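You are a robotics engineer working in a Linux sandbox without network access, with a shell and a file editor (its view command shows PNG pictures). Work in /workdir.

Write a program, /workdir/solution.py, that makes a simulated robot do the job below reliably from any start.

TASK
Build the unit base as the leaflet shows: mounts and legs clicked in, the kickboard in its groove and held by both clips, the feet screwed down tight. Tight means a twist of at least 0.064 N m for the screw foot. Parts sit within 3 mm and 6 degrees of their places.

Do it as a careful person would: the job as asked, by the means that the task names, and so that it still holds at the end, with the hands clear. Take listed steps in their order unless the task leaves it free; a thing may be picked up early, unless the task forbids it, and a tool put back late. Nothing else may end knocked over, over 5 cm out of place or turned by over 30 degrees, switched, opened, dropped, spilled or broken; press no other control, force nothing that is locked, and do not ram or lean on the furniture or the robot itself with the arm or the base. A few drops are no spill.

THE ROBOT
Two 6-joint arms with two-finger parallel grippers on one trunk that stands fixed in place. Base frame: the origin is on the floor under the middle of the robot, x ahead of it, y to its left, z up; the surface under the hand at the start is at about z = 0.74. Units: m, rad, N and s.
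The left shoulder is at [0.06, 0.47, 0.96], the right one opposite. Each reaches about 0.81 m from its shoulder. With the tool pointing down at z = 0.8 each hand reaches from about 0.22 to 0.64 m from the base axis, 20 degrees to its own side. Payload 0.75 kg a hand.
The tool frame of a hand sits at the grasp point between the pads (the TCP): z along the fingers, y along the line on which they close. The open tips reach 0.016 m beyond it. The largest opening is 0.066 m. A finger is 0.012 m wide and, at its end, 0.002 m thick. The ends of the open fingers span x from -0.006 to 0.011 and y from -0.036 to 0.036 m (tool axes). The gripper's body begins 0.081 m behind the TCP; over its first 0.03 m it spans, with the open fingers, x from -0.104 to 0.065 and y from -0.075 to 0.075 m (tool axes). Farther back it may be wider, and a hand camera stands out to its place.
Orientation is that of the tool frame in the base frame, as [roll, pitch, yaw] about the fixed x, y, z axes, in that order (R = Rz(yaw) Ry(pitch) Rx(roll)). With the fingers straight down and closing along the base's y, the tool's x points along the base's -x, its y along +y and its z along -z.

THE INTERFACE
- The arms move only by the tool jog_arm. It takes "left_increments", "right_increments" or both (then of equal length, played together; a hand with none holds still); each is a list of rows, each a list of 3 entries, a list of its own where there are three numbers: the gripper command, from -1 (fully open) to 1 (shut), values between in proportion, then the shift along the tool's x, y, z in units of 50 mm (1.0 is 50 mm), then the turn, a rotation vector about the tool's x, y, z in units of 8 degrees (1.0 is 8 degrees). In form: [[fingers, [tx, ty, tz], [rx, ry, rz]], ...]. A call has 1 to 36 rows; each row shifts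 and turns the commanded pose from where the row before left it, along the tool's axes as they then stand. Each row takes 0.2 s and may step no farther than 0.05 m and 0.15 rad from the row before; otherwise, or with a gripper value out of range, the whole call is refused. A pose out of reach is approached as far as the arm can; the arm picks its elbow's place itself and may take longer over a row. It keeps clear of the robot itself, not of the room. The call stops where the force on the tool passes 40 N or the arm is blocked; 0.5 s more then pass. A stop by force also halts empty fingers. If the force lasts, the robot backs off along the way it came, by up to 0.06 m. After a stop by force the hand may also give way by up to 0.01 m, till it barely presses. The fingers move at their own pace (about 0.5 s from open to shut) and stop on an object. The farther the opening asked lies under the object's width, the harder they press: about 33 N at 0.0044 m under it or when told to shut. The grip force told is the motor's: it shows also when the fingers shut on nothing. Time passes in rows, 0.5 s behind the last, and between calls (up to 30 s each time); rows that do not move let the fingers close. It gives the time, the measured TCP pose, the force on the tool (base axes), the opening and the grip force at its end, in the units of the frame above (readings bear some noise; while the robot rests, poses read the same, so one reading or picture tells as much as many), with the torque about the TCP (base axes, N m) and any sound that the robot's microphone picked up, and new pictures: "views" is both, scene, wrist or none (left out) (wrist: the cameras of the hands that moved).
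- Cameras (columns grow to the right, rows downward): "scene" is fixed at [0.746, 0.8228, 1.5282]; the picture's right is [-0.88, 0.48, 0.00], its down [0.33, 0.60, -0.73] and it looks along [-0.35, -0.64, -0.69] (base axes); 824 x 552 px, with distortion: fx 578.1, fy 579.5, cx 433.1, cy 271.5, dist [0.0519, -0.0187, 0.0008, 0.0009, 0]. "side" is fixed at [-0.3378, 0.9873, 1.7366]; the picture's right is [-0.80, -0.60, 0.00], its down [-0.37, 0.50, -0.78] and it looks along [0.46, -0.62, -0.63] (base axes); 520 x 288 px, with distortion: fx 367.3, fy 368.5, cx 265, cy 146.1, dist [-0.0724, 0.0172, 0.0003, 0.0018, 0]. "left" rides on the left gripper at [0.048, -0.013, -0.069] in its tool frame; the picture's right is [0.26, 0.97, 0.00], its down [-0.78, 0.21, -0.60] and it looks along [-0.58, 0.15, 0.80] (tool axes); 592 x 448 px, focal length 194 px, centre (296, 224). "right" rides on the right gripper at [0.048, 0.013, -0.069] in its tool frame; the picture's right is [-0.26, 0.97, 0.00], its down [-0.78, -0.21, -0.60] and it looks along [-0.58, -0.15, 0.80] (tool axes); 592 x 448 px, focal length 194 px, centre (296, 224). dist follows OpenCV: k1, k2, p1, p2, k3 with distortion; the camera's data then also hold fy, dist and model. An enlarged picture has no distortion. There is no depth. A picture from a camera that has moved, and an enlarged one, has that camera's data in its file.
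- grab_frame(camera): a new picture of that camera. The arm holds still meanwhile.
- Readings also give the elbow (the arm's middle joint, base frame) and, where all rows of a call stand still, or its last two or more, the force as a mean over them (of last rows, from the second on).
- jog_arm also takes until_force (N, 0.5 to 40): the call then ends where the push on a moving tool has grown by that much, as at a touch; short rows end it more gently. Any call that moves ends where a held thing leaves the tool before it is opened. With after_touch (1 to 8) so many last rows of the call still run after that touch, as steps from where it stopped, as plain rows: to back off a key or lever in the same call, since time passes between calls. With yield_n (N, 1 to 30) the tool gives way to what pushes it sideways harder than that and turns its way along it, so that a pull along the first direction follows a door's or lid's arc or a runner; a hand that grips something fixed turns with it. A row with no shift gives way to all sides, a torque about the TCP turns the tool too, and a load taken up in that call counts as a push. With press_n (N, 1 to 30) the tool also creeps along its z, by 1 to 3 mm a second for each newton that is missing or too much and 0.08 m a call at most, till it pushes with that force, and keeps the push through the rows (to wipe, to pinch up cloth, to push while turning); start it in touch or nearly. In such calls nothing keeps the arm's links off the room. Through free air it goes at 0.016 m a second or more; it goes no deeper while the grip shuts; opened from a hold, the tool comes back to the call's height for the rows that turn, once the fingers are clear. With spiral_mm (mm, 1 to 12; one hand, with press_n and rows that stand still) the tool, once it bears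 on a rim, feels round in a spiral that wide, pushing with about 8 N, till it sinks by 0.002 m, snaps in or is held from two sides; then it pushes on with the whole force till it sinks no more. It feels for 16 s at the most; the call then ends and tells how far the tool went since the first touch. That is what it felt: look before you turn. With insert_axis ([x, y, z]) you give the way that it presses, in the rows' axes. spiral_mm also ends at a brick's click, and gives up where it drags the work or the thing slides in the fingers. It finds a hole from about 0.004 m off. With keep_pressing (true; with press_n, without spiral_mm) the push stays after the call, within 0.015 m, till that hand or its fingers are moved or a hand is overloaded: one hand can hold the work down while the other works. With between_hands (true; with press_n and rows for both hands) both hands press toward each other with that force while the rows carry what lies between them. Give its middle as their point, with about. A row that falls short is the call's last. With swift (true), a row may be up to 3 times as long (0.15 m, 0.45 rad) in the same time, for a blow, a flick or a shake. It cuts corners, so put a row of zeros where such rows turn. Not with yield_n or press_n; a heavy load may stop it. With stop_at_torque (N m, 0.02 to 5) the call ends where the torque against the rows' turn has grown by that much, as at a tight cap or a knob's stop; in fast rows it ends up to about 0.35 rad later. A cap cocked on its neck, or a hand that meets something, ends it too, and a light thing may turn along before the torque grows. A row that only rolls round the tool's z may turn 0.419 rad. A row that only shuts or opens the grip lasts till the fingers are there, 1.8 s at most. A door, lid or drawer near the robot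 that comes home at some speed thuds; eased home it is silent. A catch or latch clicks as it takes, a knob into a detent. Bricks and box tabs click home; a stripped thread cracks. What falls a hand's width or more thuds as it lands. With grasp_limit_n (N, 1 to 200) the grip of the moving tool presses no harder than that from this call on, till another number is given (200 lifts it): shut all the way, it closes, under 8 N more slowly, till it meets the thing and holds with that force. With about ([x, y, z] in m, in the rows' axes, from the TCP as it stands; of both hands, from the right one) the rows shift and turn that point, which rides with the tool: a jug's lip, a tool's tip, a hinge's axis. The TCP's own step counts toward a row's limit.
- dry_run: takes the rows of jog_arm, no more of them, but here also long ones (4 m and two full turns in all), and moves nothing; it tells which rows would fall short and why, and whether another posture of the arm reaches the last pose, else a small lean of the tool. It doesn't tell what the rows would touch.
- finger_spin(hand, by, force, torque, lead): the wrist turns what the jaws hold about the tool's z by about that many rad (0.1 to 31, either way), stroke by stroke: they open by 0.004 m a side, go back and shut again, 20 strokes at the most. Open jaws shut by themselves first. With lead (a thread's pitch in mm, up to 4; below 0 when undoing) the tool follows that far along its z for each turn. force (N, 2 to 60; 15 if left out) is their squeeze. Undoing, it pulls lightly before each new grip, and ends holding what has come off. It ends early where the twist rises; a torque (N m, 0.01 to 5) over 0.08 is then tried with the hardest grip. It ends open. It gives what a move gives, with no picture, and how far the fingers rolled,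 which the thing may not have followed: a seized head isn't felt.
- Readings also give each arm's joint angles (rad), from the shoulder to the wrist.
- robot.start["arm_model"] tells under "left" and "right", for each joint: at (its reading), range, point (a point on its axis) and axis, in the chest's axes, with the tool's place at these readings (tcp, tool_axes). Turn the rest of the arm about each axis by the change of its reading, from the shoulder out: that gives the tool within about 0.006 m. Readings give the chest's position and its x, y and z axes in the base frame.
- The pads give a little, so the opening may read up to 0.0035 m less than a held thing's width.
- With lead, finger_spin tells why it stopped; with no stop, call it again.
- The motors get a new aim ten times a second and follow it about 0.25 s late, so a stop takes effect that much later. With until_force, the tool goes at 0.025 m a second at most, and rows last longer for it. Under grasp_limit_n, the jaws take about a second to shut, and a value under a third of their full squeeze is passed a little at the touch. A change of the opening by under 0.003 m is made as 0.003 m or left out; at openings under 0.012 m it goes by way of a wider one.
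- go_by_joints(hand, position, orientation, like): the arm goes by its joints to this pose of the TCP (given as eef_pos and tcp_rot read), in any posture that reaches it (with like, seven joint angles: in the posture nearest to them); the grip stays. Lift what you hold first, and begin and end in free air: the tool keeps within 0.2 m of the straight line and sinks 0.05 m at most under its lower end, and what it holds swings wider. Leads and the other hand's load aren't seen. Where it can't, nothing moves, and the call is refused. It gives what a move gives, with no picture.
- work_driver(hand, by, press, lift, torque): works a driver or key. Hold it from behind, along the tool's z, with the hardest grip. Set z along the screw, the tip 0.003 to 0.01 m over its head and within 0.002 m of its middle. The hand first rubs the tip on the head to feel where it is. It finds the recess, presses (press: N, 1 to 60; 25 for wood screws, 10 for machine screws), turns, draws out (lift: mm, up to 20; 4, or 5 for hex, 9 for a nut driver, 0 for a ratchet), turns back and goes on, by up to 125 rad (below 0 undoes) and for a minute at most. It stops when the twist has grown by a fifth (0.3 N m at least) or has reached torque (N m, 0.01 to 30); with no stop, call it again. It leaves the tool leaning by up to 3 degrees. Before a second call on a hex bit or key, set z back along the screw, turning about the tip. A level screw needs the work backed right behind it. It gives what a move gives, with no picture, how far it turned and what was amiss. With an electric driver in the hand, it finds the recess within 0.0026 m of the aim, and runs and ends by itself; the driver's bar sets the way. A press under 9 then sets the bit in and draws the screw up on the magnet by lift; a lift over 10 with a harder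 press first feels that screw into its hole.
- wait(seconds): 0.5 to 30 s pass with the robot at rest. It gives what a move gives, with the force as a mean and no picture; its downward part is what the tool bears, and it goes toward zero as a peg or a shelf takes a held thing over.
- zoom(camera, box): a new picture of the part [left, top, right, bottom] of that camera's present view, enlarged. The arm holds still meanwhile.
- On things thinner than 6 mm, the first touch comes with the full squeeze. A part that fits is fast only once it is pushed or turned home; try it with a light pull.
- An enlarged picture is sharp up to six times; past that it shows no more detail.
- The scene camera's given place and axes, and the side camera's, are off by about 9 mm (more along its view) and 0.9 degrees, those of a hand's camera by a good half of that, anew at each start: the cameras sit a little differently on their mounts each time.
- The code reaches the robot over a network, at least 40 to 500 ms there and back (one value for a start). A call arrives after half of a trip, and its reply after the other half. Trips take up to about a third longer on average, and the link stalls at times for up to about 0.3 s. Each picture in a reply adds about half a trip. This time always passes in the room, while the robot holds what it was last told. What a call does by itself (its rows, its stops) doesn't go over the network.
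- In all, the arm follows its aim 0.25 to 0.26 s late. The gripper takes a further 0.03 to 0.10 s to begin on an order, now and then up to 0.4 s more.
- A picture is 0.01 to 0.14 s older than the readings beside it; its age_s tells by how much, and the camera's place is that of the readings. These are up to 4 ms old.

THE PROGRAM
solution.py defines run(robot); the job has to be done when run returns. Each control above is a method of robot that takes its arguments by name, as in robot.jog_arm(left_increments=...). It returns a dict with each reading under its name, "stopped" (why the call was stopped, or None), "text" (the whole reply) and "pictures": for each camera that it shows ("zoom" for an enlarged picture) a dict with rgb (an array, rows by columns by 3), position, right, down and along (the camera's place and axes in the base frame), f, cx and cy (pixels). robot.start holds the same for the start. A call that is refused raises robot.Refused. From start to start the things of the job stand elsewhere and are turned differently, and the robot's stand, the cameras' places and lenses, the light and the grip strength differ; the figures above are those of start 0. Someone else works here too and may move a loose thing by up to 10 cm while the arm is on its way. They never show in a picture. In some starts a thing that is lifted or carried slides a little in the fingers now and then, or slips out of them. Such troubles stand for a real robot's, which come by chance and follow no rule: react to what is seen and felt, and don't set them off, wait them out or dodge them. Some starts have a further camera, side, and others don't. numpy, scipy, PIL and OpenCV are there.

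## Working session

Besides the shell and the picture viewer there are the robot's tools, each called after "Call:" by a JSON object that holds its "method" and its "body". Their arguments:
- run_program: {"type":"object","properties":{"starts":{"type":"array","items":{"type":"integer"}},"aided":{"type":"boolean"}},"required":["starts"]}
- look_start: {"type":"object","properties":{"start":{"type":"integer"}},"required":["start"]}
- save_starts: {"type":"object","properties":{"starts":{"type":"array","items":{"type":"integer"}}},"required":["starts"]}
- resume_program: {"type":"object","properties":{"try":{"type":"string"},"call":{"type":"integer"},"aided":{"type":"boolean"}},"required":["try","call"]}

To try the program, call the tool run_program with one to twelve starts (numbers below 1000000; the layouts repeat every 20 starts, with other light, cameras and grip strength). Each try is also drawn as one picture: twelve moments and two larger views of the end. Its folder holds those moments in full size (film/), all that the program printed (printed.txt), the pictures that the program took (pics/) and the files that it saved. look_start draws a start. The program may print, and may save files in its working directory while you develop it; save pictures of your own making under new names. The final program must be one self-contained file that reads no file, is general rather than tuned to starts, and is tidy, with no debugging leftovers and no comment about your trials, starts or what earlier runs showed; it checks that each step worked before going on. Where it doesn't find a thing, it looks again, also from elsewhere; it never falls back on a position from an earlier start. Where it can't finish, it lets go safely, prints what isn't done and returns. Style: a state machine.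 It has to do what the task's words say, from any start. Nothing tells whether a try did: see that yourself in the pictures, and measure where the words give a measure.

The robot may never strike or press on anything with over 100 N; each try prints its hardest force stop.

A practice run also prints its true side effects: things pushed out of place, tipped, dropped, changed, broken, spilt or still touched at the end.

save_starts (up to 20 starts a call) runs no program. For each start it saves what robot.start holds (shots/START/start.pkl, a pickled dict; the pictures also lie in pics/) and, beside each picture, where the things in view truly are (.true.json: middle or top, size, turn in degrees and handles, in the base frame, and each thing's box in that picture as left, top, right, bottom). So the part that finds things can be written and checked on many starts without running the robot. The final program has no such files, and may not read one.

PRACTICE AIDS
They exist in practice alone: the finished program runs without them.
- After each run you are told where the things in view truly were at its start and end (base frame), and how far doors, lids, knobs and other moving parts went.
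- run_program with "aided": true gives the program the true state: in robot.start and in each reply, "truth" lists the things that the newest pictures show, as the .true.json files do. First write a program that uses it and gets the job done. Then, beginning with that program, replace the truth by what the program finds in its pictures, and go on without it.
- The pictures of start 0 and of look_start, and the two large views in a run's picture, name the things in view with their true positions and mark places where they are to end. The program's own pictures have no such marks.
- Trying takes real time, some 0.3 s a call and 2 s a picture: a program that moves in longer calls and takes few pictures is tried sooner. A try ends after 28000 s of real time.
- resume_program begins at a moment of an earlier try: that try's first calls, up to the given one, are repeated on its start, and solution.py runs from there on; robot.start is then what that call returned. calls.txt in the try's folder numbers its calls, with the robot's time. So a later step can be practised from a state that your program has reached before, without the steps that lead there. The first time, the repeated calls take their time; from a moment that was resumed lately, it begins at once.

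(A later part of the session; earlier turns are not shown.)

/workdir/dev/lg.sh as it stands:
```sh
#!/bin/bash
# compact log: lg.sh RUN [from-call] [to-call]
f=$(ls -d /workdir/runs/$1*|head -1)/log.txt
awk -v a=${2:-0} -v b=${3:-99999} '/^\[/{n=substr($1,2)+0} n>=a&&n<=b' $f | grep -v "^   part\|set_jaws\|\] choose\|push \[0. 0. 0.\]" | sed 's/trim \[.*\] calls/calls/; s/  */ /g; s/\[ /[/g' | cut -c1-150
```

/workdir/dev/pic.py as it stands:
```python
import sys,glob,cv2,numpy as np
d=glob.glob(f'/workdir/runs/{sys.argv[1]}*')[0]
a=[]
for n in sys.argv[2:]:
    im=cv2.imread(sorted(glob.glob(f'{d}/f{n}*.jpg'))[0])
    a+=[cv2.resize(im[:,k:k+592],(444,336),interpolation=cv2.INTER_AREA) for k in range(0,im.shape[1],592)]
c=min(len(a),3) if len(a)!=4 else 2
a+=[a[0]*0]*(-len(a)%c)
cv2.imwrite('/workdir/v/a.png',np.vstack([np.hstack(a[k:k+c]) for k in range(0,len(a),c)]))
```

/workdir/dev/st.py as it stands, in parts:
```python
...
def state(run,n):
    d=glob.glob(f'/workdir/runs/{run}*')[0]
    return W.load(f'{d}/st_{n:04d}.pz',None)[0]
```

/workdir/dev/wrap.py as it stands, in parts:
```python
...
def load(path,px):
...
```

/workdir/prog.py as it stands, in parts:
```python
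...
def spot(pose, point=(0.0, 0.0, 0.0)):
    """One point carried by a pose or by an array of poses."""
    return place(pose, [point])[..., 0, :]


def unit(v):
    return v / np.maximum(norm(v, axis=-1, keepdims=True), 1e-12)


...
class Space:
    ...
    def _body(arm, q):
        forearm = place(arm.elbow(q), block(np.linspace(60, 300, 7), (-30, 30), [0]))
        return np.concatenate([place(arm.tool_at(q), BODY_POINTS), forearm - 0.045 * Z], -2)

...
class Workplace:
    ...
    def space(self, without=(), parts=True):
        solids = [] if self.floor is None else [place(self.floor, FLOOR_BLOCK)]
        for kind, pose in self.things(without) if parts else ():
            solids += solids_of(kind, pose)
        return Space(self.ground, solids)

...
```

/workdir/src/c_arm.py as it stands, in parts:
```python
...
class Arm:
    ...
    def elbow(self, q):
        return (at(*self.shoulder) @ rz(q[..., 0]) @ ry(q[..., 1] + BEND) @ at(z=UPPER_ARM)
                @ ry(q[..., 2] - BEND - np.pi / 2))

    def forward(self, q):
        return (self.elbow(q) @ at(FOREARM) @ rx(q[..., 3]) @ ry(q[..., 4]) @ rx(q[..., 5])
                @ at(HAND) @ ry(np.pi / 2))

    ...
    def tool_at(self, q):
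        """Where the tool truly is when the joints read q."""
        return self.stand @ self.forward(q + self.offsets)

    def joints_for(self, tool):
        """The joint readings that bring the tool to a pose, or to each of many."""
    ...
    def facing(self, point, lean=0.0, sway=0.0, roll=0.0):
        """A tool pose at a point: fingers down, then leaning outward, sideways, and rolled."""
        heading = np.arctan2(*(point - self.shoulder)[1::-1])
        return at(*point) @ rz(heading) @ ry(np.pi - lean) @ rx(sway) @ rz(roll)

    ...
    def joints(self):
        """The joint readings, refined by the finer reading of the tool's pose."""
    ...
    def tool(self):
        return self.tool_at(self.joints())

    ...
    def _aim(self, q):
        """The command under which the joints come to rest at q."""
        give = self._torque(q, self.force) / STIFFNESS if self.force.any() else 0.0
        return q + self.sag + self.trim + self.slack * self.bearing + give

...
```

```bash
cd /workdir; dev/lg.sh 030 | grep -v "examine_\|push\|_floor \|pick_" | head -120
```

```text
[1160 t1959 r0 c0] carry right foot at [294. -255. 739.] tilt 1 lean 1/0 w 0.050 -> seat[100. -68. 81.]
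 fit f1164_01_carry_foot 147 0.94 d [0.7 -0.4 0.3] [-0.8 3.1 0.3]
 fit f1166_03_carry_clip 170 0.99 d [0.2 0.1 0.1] [-0. 0. 0.1]
[1166 t1966 r9 c1] insert 
 settle [0.43 -0.13 1.1 ] calls 2
 height 3.0 xy [0.3 -0.3] F [-0.3 1.4 1.8]
 height -0.1 xy [-0.2 -0.2] F [-0.8 2.5 2.7]
[1170 t1973 r17 c1] press 
[1172 t1975 r21 c1] release 
[1176 t1980 r27 c1] check 
 fit f1182_06_check_foot 145 0.84 d [-0.1 0.6 -0.6] [-1.5 -0.6 1.5]
 fit f1182_07_check_foot 72 0.57 d [-4.8 17.6 -15.4] [-11.2 -3. -0.6]
[1182 t1986 r33 c2] tighten 
 fit f1190_09_tighten_foot 182 0.91 d [-0.6 -0.8 0.1] [0.2 -0.2 0. ]
 settle [0.28 0.14 -0.94] calls 3
 idle 0.031 [0.07]
 stroke 0.069 10.1
 fit f1204_10_tighten_foot 163 0.84 d [-2. -2.7 -1.7] [0.7 0.7 0.1]
 settle [0.21 -0.13 1.06] calls 1
 idle 0.018 [0.07]
 stroke 0.075 7.4
 fit f1217_11_tighten_foot 144 0.74 d [-2.4 -2.8 -2.2] [0.5 0.6 0.2]
 settle [0.35 -0.21 1.49] calls 4
 idle 0.081 [0.04 -0.06 0.01]
 stroke 0.013 4.2
 fit f1234_12_tighten_foot 137 0.71 d [-2.2 -2. -2.4] [-0.6 0.3 -0.1]
 settle [-0.4 -0.5 -0.23] calls 2
 idle 0.088 [0.01 0.01 -0.03 -0.03 -0.02 0.01 0.02 -0.04 -0. -0.01 0.01 -0.01 -0.02 -0.01 0.01 0. -0.03 -0.03 -0.01 0.02 0.04 0.03 0.14]
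 stroke 0.141 0.8
 fit f1269_13_tighten_foot 126 0.89 d [-3. -3.3 -1.3] [0.1 -0.1 -0.1]
[1270 t2135 r210 c4] examine right foot at [517. -378. 741.] tilt 0 lean 0/0 w 0.050 -> seat[100. 90. 81.]
[1281 t2158 r229 c5] pick right foot at [518. -378. 740.] tilt 1 lean 1/0 w 0.050 -> seat[100. 90. 81.]
 settle [-0.27 0.33 0.74] calls 2
[1293 t2177 r246 c6] carry right foot at [518. -379. 740.] tilt 1 lean 1/0 w 0.050 -> seat[100. 90. 81.]
 fit f1297_17_carry_foot 152 0.96 d [-0.2 -0.8 0.4] [1.4 -0.8 -0. ]
 fit f1299_19_carry_post 153 1.00 d [-0.7 -0.8 0.1] [0.1 -0.1 -0. ]
[1299 t2184 r256 c6] insert 
 settle [0.62 -0.05 0.99] calls 2
 height 2.9 xy [-0.2 0.3] F [0.7 1.1 2.2]
 height -0.7 xy [0.1 -0.4] F [-0.6 -0.8 3.4]
[1303 t2191 r265 c6] press 
[1305 t2193 r269 c6] release 
[1309 t2198 r275 c7] check 
 fit f1315_21_check_foot 116 0.90 d [-1.4 -0.8 -0. ] [0.3 -2.5 2.7]
[1315 t2205 r281 c7] tighten 
 fit f1322_23_tighten_foot 175 0.87 d [-0.2 -1.2 -0.4] [0. 0. -0.]
 settle [-0.84 -0.33 -1.13] calls 6
 idle 0.079 [-0.03]
 stroke -0.031 10.1
 fit f1339_24_tighten_foot 173 0.88 d [0.3 -1.7 -1.9] [1.1 -0.3 -0.1]
 settle [0.45 0.15 1.01] calls 2
 idle 0.042 [0.03]
 stroke 0.03 7.2
 fit f1353_25_tighten_foot 161 0.84 d [1.6 -2.7 -2.5] [0.8 -0.2 -0.2]
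 settle [-0.52 -0.14 0.38] calls 3
 idle 0.088 [0.02 -0.04 0.04 0.04 -0. 0.02 -0. 0.03 0.03]
 stroke 0.028 3.7
 fit f1375_26_tighten_foot 161 0.86 d [3.4 -4.2 -2.1] [1.2 -0.5 0.1]
 settle [-0.36 -0.21 0.79] calls 1
 idle 0.078 [0.05 -0.03 0.02 -0.02 -0.01 0.03 0.02 -0.02 0.05 0. 0. 0.05 0.01 -0.02 0.05 0.05 0.04 -0.02 0.05 0.08 0.12 0.16]
 stroke 0.159 0.6
 fit f1408_27_tighten_foot 143 0.95 d [3.5 -3.5 -0.7] [0.5 0. 0. ]
[1409 t2350 r459 c9] examine right foot at [608. -207. 741.] tilt 0 lean 30/29 w 0.050 -> seat[-100. -68. 81.]
[1419 t2368 r473 c10] pick right foot at [608. -208. 740.] tilt 1 lean 28/29 w 0.050 -> seat[-100. -68. 81.]
 settle [-0.23 -0.71 -0.4 ] calls 3
[1431 t2387 r487 c10] carry right foot at [609. -208. 740.] tilt 1 lean 28/29 w 0.050 -> seat[-100. -68. 81.]
 fit f1435_31_carry_foot 149 0.93 d [0.2 -0.5 0.8] [0.1 -1. 0.2]
 fit f1437_33_carry_clip 110 0.99 d [0.1 -1.4 0.4] [-0.1 -0.1 -0. ]
[1437 t2395 r499 c11] insert 
 settle [0.38 0.32 -1.34] calls 3
 height 8.7 xy [-0.5 0.8] F [-0.8 -0.6 5.7]
[1442 t2405 r513 c11] carry right foot at [609. -208. 740.] tilt 1 lean 28/29 w 0.050 -> seat[-100. -68. 81.]
 fit f1446_34_carry_foot 148 0.91 d [0. -0.1 -0.1] [1.1 -0.3 -0.1]
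 fit f1448_36_carry_clip 68 1.00 d [1.2 -1.8 0.2] [-0.2 -0.1 0. ]
[1448 t2409 r520 c11] insert 
 settle [0. -0.31 -0.09] calls 4
 height 9.9 xy [-1.9 0.4] F [-0.8 2.3 7. ]
[1454 t2421 r536 c12] carry right foot at [609. -208. 740.] tilt 1 lean 27/28 w 0.050 -> seat[-100. -68. 81.]
 fit f1458_37_carry_foot 147 0.90 d [-0. -0.1 -0.1] [1.3 -0.1 -0.1]
 fit f1460_39_carry_clip 70 1.00 d [1.4 -1.9 0.2] [-0.2 -0.1 0. ]
[1460 t2424 r542 c12] insert 
 settle [-1.89 -0.37 -1.65] calls 6
 height 9.9 xy [-1. 2.1] F [0.5 2.6 6.5]
[1468 t2440 r566 c13] carry right foot at [609. -208. 740.] tilt 1 lean 25/27 w 0.050 -> seat[-100. -68. 81.]
 fit f1472_40_carry_foot 146 0.90 d [0. 0. -0.] [-0.2 0.2 -0.1]
 fit f1474_42_carry_clip 93 0.99 d [1.2 -1.2 0.9] [-0.2 -0.1 -0. ]
[1474 t2444 r572 c13] insert 
 settle [-0.07 0.33 0.72] calls 4
 height 5.7 xy [1.7 -1.3] F [-0.9 -3.2 6.6]
 height 5.4 xy [1.6 -1.4] F [-0.8 -1. 12.1]
 height 1.1 xy [3. -1.8] F [-1.3 -0.2 6.7]
[1481 t2457 r587 c13] press 
[1483 t2459 r592 c13] release 
[1487 t2464 r597 c14] check 
 fit f1492_44_check_foot 166 0.84 d [2.2 -1.1 0.4] [-1.1 -0.8 -1.9]
 fit f1492_45_check_foot 88 0.64 d [-12.5 16.4 -15.7] [-7.3 -5.4 -0.2]
[1492 t2468 r602 c14] tighten 
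 fit f1500_47_tighten_foot 170 0.85 d [0.6 -1.3 -0.1] [0. -0.2 0.1]
 settle [0.14 -0.42 0.09] calls 2
 idle 0.042 [0.01]
 stroke 0.006 10.8
 fit f1513_48_tighten_foot 170 0.83 d [0.4 -1.5 -1.9] [0.5 0.9 0.1]
 settle [0.43 -0.43 0.54] calls 2
 idle 0.03 [0.03]
 stroke 0.029 7.8
 fit f1527_49_tighten_foot 167 0.84 d [0.6 -1.8 -2.3] [0.7 0.9 0.2]
 settle [0.56 0.22 0.42] calls 1
 idle 0.061 [0.07]
 stroke 0.068 4.6
 fit f1540_50_tighten_foot 155 0.84 d [0.1 -1.8 -2.6] [0.5 1. 0. ]
 settle [0.42 -0.28 -0.03] calls 2
 idle 0.039 [0.05 0.01 0.07 0.07 0.06 0.07 0.08 0.03 0.02 0.01 0.02 0.03 0.06 0.03 0.07 0.03 0.09 0.07 0.06 0.05 0.05 0.13]
 stroke 0.129 1.0
 fit f1574_51_tighten_foot 124 0.91 d [-1.2 -1.8 -0.5] [0. -0.1 0.1]
[1575 t2609 r803 c17] examine right foot at [300. -334. 741.] tilt 0 lean 40/40 w 0.050 -> seat[-100. 90. 81.]
[1586 t2631 r821 c19] pick right foot at [301. -334. 740.] tilt 1 lean 38/40 w 0.050 -> seat[-100. 90. 81.]
 settle [-0.29 -0.17 0.24] calls 2
[1598 t2656 r840 c19] carry right foot at [301. -334. 740.] tilt 1 lean 38/40 w 0.050 -> seat[-100. 90. 81.]
 fit f1603_55_carry_foot 102 0.59 d [-0.6 1.1 0.7] [-0.9 -0.6 -0. ]
 fit f1603_56_carry_foot 58 0.35 d [-12.5 10.8 -8.8] [9.1 8.5 0.4]
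```

```bash
cd /workdir; dev/lg.sh 030 1598 | grep -v "examine_\|push\|pick_\|settle" | cut -c1-130 | head -90
```

```text
[1598 t2656 r840 c19] carry right foot at [301. -334. 740.] tilt 1 lean 38/40 w 0.050 -> seat[-100. 90. 81.]
 fit f1603_55_carry_foot 102 0.59 d [-0.6 1.1 0.7] [-0.9 -0.6 -0. ]
 fit f1603_56_carry_foot 58 0.35 d [-12.5 10.8 -8.8] [9.1 8.5 0.4]
 fit f1603_57_carry_foot 114 0.66 d [-1.3 2. 0.7] [6.5 8.1 -0. ]
 fit f1603_58_carry_foot 159 0.92 d [-0.1 0.5 1.1] [-7.3 -8.7 -0.1]
 fit f1604_59_carry_floor 33 1.00 d [-1.3 -1.2 0.4] [0. 0.1 0. ]
 fit f1605_60_carry_post 198 0.97 d [-0.5 0.1 -0.5] [-0. -0.1 -0. ]
[1605 t2667 r853 c20] insert 
 height 7.3 xy [0.1 0.6] F [-0.4 -0.1 9.8]
 height 6.7 xy [0.7 0.5] F [0.5 2.1 12.9]
[1611 t2678 r869 c20] carry right foot at [301. -334. 740.] tilt 1 lean 37/39 w 0.050 -> seat[-100. 90. 81.]
 fit f1615_61_carry_foot 133 0.77 d [-0.2 0.3 -0.3] [0.1 0.3 0. ]
 fit f1615_62_carry_foot 112 0.65 d [-1.9 2.6 4.6] [0.2 -0.6 0.3]
 fit f1615_63_carry_foot 109 0.63 d [-1.4 1.8 -0.9] [6.5 8.4 -0. ]
 fit f1615_64_carry_foot 134 0.78 d [-0.4 0.5 -0.8] [-7.2 -8.4 -0.2]
 fit f1615_65_carry_foot 80 0.45 d [-0.3 1.2 -0.4] [-3.3 -1.5 -0.3]
 fit f1616_66_carry_floor 22 1.00 d [1.9 -0.4 -0.8] [-0.1 -0.1 -0.5]
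 fit f1617_67_carry_post 168 0.93 d [1. -0.7 0.9] [0.1 -0.1 -0. ]
[1617 t2682 r876 c21] insert 
 height 9.1 xy [-2.1 1.4] F [1.2 2.1 5.7]
[1624 t2696 r894 c21] carry right foot at [301. -334. 740.] tilt 1 lean 37/39 w 0.050 -> seat[-100. 90. 81.]
 fit f1628_68_carry_foot 139 0.81 d [-0.1 0.1 -0.1] [0.6 0.7 -0.1]
 fit f1629_69_carry_floor 23 1.00 d [1.3 -1.5 -0.7] [-0.1 -0.1 -0.2]
 fit f1630_70_carry_post 172 0.93 d [0.7 -0.6 0.5] [0.1 -0.1 -0. ]
[1630 t2700 r900 c22] insert 
 height 8.6 xy [-0.2 -0.6] F [-2. -2. 6.8]
[1637 t2713 r917 c22] carry right foot at [301. -334. 740.] tilt 1 lean 36/38 w 0.050 -> seat[-100. 90. 81.]
 fit f1641_71_carry_foot 143 0.84 d [0.1 -0.1 0. ] [0.7 0.7 0. ]
 fit f1642_72_carry_floor 22 1.00 d [1.7 -2.4 -1. ] [-0.1 -0.1 -0.2]
 fit f1643_73_carry_post 172 0.94 d [1.2 -0.9 1. ] [0.2 -0.1 -0. ]
[1643 t2717 r922 c23] insert 
 height 9.5 xy [-1.3 1.1] F [0.9 1.1 5.4]
[1649 t2728 r939 c23] carry right foot at [301. -334. 740.] tilt 1 lean 35/37 w 0.050 -> seat[-100. 90. 81.]
 fit f1653_74_carry_foot 152 0.89 d [0.2 -0.2 0.1] [0.8 1. -0. ]
 fit f1654_75_carry_floor 24 1.00 d [2.6 -2.5 -1.3] [-0.2 -0.2 -0.4]
 fit f1655_76_carry_post 175 0.95 d [1.6 -1.1 1.3] [0.2 -0.1 -0. ]
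[1655 t2732 r945 c23] insert 
 height 10.0 xy [-1.7 1. ] F [1. 3.3 7.6]
[1661 t2744 r963 c24] carry right foot at [301. -334. 740.] tilt 1 lean 34/36 w 0.050 -> seat[-100. 90. 81.]
 fit f1665_77_carry_foot 154 0.91 d [0.1 -0.1 0. ] [0.6 0.7 -0.2]
 fit f1666_78_carry_floor 25 0.96 d [2.6 -1.8 -1.2] [-0.2 -0.2 -0.4]
 fit f1667_79_carry_post 172 0.90 d [1.4 -1. 1.2] [0.2 -0.1 -0. ]
[1667 t2748 r969 c24] insert 
 height 10.0 xy [-1.7 0.3] F [0.6 3. 8.6]
[1674 t2761 r988 c24] carry right foot at [301. -334. 740.] tilt 1 lean 33/35 w 0.050 -> seat[-100. 90. 81.]
 fit f1678_80_carry_foot 146 0.88 d [0.1 -0.1 0. ] [1. 0.9 0.1]
 fit f1679_81_carry_floor 25 1.00 d [3.3 -1.9 -1.4] [-0.2 -0.2 -0.5]
 fit f1680_82_carry_post 173 0.94 d [1.9 -1.2 1.3] [0.2 -0.1 0. ]
[1680 t2765 r994 c25] insert 
 height 9.9 xy [1.7 -0.8] F [-0.1 0.8 10.6]
[1688 t2780 r1038 c25] carry right foot at [301. -334. 740.] tilt 1 lean 32/34 w 0.050 -> seat[-100. 90. 81.]
 fit f1692_83_carry_foot 148 0.89 d [-0. 0. -0.] [0.6 0.6 -0.1]
 fit f1693_84_carry_floor 28 1.00 d [2.7 -0.9 -1.1] [-0.1 -0.2 -0.4]
 fit f1694_85_carry_post 172 0.91 d [1.2 -0.9 0.9] [0.2 -0.1 0. ]
[1694 t2784 r1049 c26] insert 
 height 9.0 xy [0.3 0.5] F [0. 0.9 9.3]
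!! insert: the foot does not go in
[1701 t2798 r1092 c26] recover 
[1704 t2808 r1128 c26] find_floor 
 fit f1707_86_find_floor_floor 99 1.00 d [3.3 -0.2 -0.5] [0. -0. -0.2]
 fit f1707_87_find_floor_floor 0 0.00 d [0. 0. 0.] [0. 0. 0.]
 fit f1710_88_find_floor_floor 81 0.99 d [2.4 0.2 -0.8] [0.3 -0.2 -0.2]
 fit f1710_89_find_floor_floor 92 0.93 d [-3.1 1.4 -0.2] [-0. 0.1 -0. ]
 fit f1713_90_find_floor_floor 163 0.99 d [2.3 0.9 0.2] [0.1 0.2 -0.2]
 floor [298.4 12.7 758. ] -91.8
[1713 t2825 r1186 c28] carry right foot at [301. -334. 740.] tilt 1 lean 31/33 w 0.050 -> seat[-100. 90. 81.]
 fit f1717_91_carry_foot 150 0.90 d [-0. 0. -0.1] [0.1 0.4 -0.1]
 fit f1718_92_carry_floor 33 1.00 d [0.5 -0. -0.2] [0. -0. 0.]
 fit f1719_93_carry_post 182 0.97 d [0.1 -0.2 0.2] [0. -0.1 -0. ]
[1719 t2840 r1245 c28] insert 
 height 4.9 xy [0.9 -0.2] F [0.3 1.8 1.9]
 height 2.2 xy [0.3 0.1] F [1.5 3.7 2.7]
[1727 t2855 r1295 c28] press 
[1729 t2857 r1306 c28] release 
[1733 t2862 r1327 c29] check 
 fit f1739_94_check_floor 54 0.98 d [0.4 0.4 -0. ] [0. -0. -0.1]
 fit f1739_95_check_foot 152 0.85 d [-0.7 0.8 -0.2] [-1.2 -1.1 1. ]
 fit f1739_96_check_foot 159 0.88 d [-1. 1.1 -8.5] [-1. -1. -7.2]
[1739 t2869 r1354 c29] tighten 
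 fit f1745_97_tighten_floor 52 1.00 d [0.6 -0.3 -0.1] [0. -0. 0.]
 fit f1746_98_tighten_foot 177 0.88 d [-0.4 -0.7 -0.1] [0.6 -0.1 -0. ]
 idle 0.061 [0.06]
 stroke 0.056 9.9
 fit f1760_99_tighten_foot 164 0.84 d [-0.1 -0.8 -1.8] [0.3 1.1 0.1]
 idle 0.072 [0.]
 stroke 0.001 7.2
 fit f1773_00_tighten_foot 162 0.81 d [-0.1 -1.2 -2.6] [0.5 0.8 0. ]
 idle 0.04 [0.03 0.04 0.04 0.01 0.05 0.02 0.04 0.02 0.08 0.09]
 stroke 0.09 3.6
 fit f1794_01_tighten_foot 168 0.85 d [-1.2 -2.3 -2. ] [0.2 1.1 0. ]
```

View /workdir/runs/030_start0/film.png

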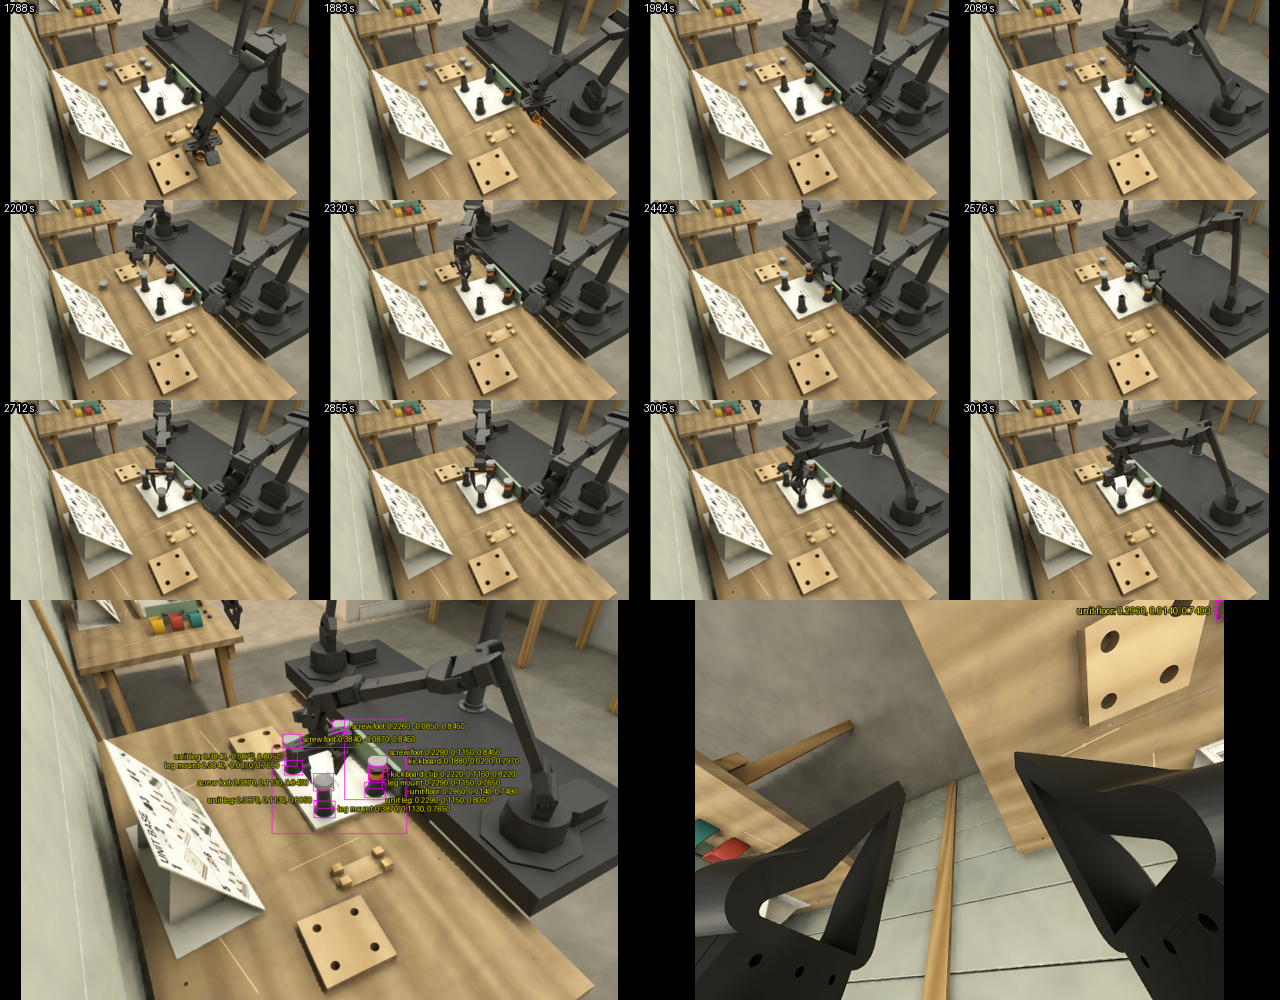

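```bash
cd /workdir && export OMP_NUM_THREADS=1 && python3 - <<'E'
from dev.st import *
for run,n in (('030',1643),('030',1448),('027',569),('030',1299)):
    b=state(run,n);m=b.move;a=m.arm;k=m.part.kind
    hover=at(z=k.entry+.005)@b.floor@m.goal@inv(m.held)
    goal,below=a.joints_for(at(z=[0,-0.008])@hover);br=np.where(below>=goal,1.,-1.);ru=br*RUN_UP+below-goal
    print(run,n,'q',goal,'d',(below-goal)*1e3)
    print('  ',[((spot(a.tool_at(goal-kk*ru)@m.held)-spot(hover@m.held))*1e3).round(1).tolist() for kk in(1.2,.5,.25)], 'start',((spot(a.tool()@m.held)-spot(hover@m.held))*1e3).round(1))
    sp=b.space();print('  body gap',sp.gap(sp._body(a,goal),12),sp.gap(sp._body(a,goal),25))
E
```

```text
030 1643 q [ 1.07  0.9   0.87 -0.03  0.7   0.1 ] d [ -0.06   8.35  11.15  -0.25 -19.5    0.32]
   [[-14.7, 15.2, 50.1], [-5.8, 6.8, 20.8], [-2.8, 3.5, 10.4]] start [ 58.1 -19.1  18.7]
  body gap 0.12939158889602553 0.1165558256839645
030 1448 q [ 1.26  0.83  0.95  0.07  0.85 -0.07] d [ -0.07   8.09  11.98   1.56 -19.99  -2.42]
   [[-9.0, 9.6, 47.8], [-3.6, 4.4, 19.8], [-1.8, 2.3, 9.9]] start [63.2  2.  21. ]
  body gap 0.06039147960780389 0.05976764704489279
027 569 q [ 0.64  1.01  0.95  1.11  1.13 -1.67] d [ -0.04  14.44  -0.52   5.6   -5.88 -13.81]
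   [[-20.1, 1.9, 21.2], [-8.3, 1.0, 8.9], [-4.2, 0.5, 4.5]] start [-41.5 -38.6  18.4]
  body gap 0.0511161427586001 0.049882211026566425
030 1299 q [ 0.9   0.8   0.91 -0.05  1.43 -0.04] d [ -0.06   5.77  16.18  -0.09 -21.95   0.59]
   [[-10.7, 16.6, 42.9], [-4.1, 7.3, 17.8], [-2.0, 3.7, 8.9]] start [ 53.2 -21.2  18.1]
  body gap 0.1204730930209108 0.09649247720713183
```

```bash
cd /workdir && python3 dev/pic.py 030 1603_55 1603_58 1628_68 1630_70 1446_34 1448_36; grep -A1 "^\[16[1-9].*insert" runs/030_start0/log.txt | grep settle | cut -c1-120
```

```text
   settle [-0.52  0.35  0.41] trim [  2.22 -31.9   22.26   5.48 -20.9    3.54] calls 5
   settle [0.13 0.57 1.08] trim [  3.5  -30.27  19.44   1.23 -16.44   7.5 ] calls 5
   settle [ 0.18  0.52 -0.05] trim [  3.21 -28.23  16.65   1.42 -15.48   6.4 ] calls 4
   settle [-0.25  0.25  1.11] trim [  3.84 -26.06  12.7    0.2  -12.93   4.58] calls 4
   settle [-0.04 -0.36  0.28] trim [  5.26 -27.39  14.68  -3.87 -15.29  13.21] calls 5
   settle [0.21 0.03 0.22] trim [  6.9  -26.9   12.03  -5.49 -11.49  14.4 ] calls 6
   settle [ 0.32 -0.16  0.74] trim [  6.34 -25.39  11.62  -0.42 -14.12  11.74] calls 5
```

View /workdir/v/a.png

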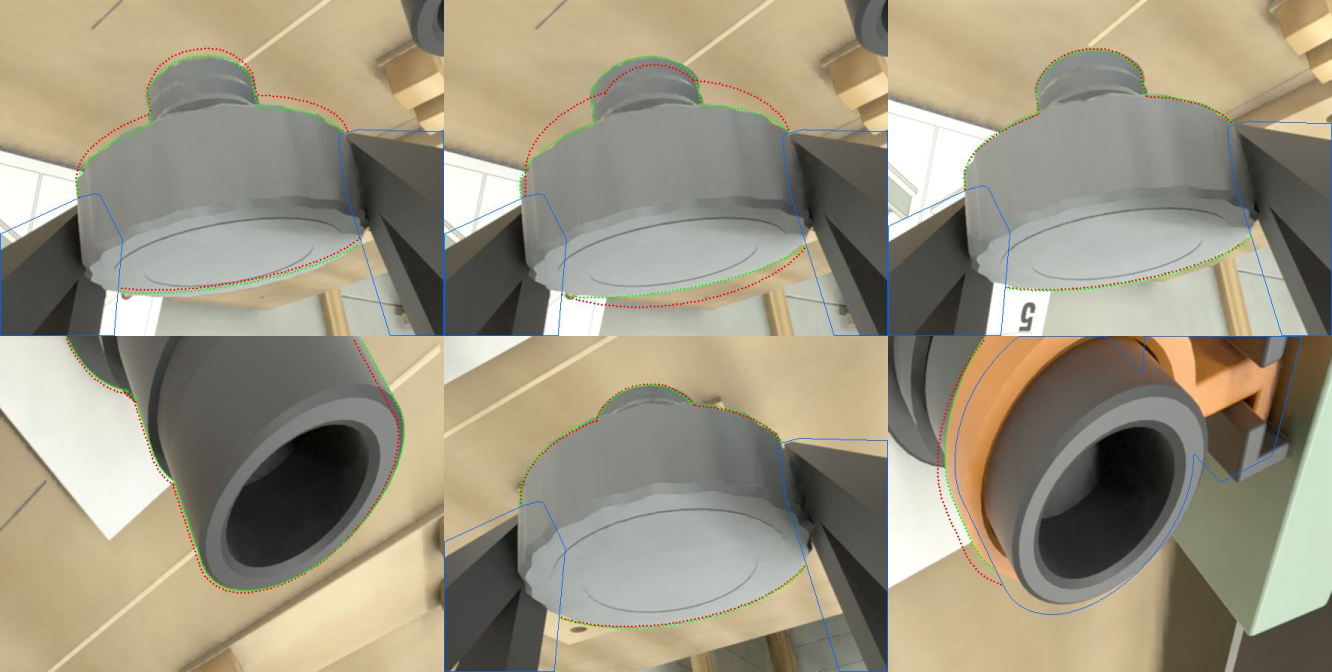

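```bash
cd /workdir && export OMP_NUM_THREADS=1 && python3 - <<'E'
from dev.st import *
D={'left':[],'right':[]}
for f in sorted(glob.glob('/workdir/runs/0(2[3-9]|30)*/st_*.pz'.replace('(2[3-9]|30)','[23][03-9]'))):
    try:b,n=W.load(f,None)
    except Exception as e: continue
    a=b.active
    if a is None or n not in('pick','insert','slot_in') or a.force.any(): continue
    q=a.joints();r=a._aim(a.goal)-q-a.slack*a.bearing
    h=unit((spot(a.forward(q))-a.shoulder)*[1,1,0]);h=np.array([np.cos(q[0]),np.sin(q[0]),0])
    e=(spot(a.elbow(q))-a.shoulder)@h;w=(spot(a.forward(q),-HAND*Z)-a.shoulder)@h;t=(spot(a.forward(q))-a.shoulder)@h
    D[a.side].append(np.r_[r*1e3,e,w,t,a.bearing]);S=a
    if len(D[a.side])==1: print(a.side,a.sag*1e3,a.slack*1e3)
for s in D:
    d=np.array(D[s]);print(s,len(d),'mean',d[:,:6].mean(0),'sd',d[:,:6].std(0))
    for j,cols in((1,[6,7,8]),(1,[7]),(2,[6,7,8]),(4,[7,8])):
        A=np.c_[d[:,cols],np.ones(len(d)),d[:,9+j]];x=np.linalg.lstsq(A,d[:,j],rcond=None)[0];print('  j',j,cols,x,'res %.1f'%(A@x-d[:,j]).std())
a=b.arms[0];q=a.joints_for(a.facing(np.array([0.36,0.53,1.04])));print(spot(a.elbow(q))-a.shoulder,q)
E
```

```text
left [ -0.62 -10.43 -12.05  -1.27   2.68  -0.75] [ 5.37  8.47 10.09  2.    4.77  3.86]
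right [  0.14 -11.28 -10.14   0.87   0.61   0.41] [4.49 8.97 8.36 4.51 2.38 3.85]
left 27 mean [ -1.53 -27.     7.19   3.56  -4.06  -9.44] sd [ 5.79  9.64 15.19  7.25  9.43 11.63]
  j 1 [6, 7, 8] [-75.42 -31.22  29.81 -13.61   1.82] res 7.9
  j 1 [7] [-55.13  -3.13   0.37] res 8.2
  j 2 [6, 7, 8] [ 331.9  -154.26   -1.65   18.4    -8.44] res 11.5
  j 4 [7, 8] [-17.76 -31.04  17.7    0.89] res 8.2
right 34 mean [  3.67 -30.3   -2.28   5.42  -7.26  -1.1 ] sd [ 3.29 15.41 20.12  5.63 13.67  7.32]
  j 1 [6, 7, 8] [ -54.51   23.1  -107.74   17.85   17.85] res 11.5
  j 1 [7] [-174.37   32.54   32.54] res 13.0
  j 2 [6, 7, 8] [ 838.13 -486.41   21.45   30.57  -15.18] res 14.5
  j 4 [7, 8] [ -3.64 -39.39  17.48  -6.23] res 10.3
[0.01 0.   0.31] [ 0.21 -0.17  1.83 -0.02  1.5   0.09]
```

```bash
cd /workdir && export OMP_NUM_THREADS=1 && python3 - <<'E'
from dev.st import *
D=[]
for f in sorted(glob.glob('/workdir/runs/0[23][03-9]*/st_*.pz')):
    try:b,n=W.load(f,None)
    except Exception as e: continue
    a=b.active
    if a is None or n not in('pick','insert','slot_in') or a.force.any() or a.trim.any(): continue
    q=a.joints();h=np.array([np.cos(q[0]),np.sin(q[0]),0]);m=spot(a.forward(q))-spot(a.forward(a.goal))
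    e=(spot(a.elbow(q))-a.shoulder)@h;w=(spot(a.forward(q),-HAND*Z)-a.shoulder)@h;t=(spot(a.forward(q))-a.shoulder)@h
    D.append(np.r_[a.sign,e,w,t,q[2],m@h*1e3,m[2]*1e3,(a.goal-q)[[1,2,4]]*1e3,a.bearing[[1,2,4]]])
D=np.array(D);D=D[D[:,3].argsort()];print(D[::3])
E
```

```text
[[  1.     0.15   0.31   0.21   2.26   6.87  -2.32 -24.71  28.3   -7.37   1.     1.    -1.  ]
 [ -1.     0.23   0.45   0.35   1.65   1.84  -1.11  -8.13  11.84  -4.93   1.     1.    -1.  ]
 [  1.     0.09   0.29   0.36   2.3    1.35   0.99  -1.32   8.06  -6.87   1.     1.    -1.  ]
 [  1.     0.11   0.37   0.38   1.93   4.2    0.38  -9.25  14.86  -1.13  -0.07  -1.     1.  ]
 [  1.     0.12   0.38   0.38   1.87   3.5   -0.66 -11.75  14.43  -3.88   1.    -1.     1.  ]
 [  1.     0.21   0.48   0.4    1.45   4.55  -2.84 -15.29  18.63  -0.29   1.    -1.     1.  ]
 [ -1.     0.15   0.38   0.45   1.97  -2.13  -1.93   0.05 -10.33   4.41   1.     1.    -1.  ]
 [  1.     0.2    0.43   0.49   1.73   1.75  -1.76  -9.15   9.34  -1.77   1.     1.    -1.  ]
 [  1.     0.25   0.52   0.52   1.25   2.06  -2.61 -16.7   21.98 -13.56   1.     1.    -1.  ]
 [  1.     0.27   0.56   0.53   0.98   2.48  -3.75 -25.04  34.92 -16.49   1.     1.    -1.  ]
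 [ -1.     0.26   0.55   0.55   0.95  -4.08  -8.85  -2.77 -24.65  11.24   1.     1.    -1.  ]
 [ -1.     0.25   0.51   0.55   1.35  -1.74  -6.51  -5.59  -7.5    3.25   1.     1.    -1.  ]
 [ -1.     0.26   0.56   0.56   0.91  -3.31  -6.02   3.28 -26.31  14.14   1.     1.    -1.  ]
 [ -1.     0.27   0.57   0.58   0.73  -0.28  -7.07 -25.04  24.13 -19.9    1.    -1.     1.  ]
 [ -1.     0.26   0.53   0.6    1.18  -4.13  -5.71   3.73 -26.91  18.16   1.     1.    -1.  ]
 [ -1.     0.28   0.56   0.61   0.92  -0.13  -8.16 -16.31  12.86  -6.35   1.     1.    -1.  ]
 [ -1.     0.28   0.58   0.66   0.66  -0.62 -13.54 -31.65  23.92 -19.88   1.    -1.     1.  ]
 [ -1.     0.28   0.58   0.68   0.61  -0.91 -14.9  -29.2   15.17 -13.04   1.    -1.     1.  ]
 [ -1.     0.28   0.58   0.69   0.67   0.22 -14.77 -40.09  39.76 -30.86   1.    -1.     1.  ]
 [ -1.     0.28   0.58   0.7    0.64  -0.28 -14.84 -32.18  23.79 -18.12   1.    -1.     1.  ]
 [ -1.     0.29   0.58   0.71   0.61   0.55 -15.45 -37.89  33.06 -20.47   1.    -1.     1.  ]]
```

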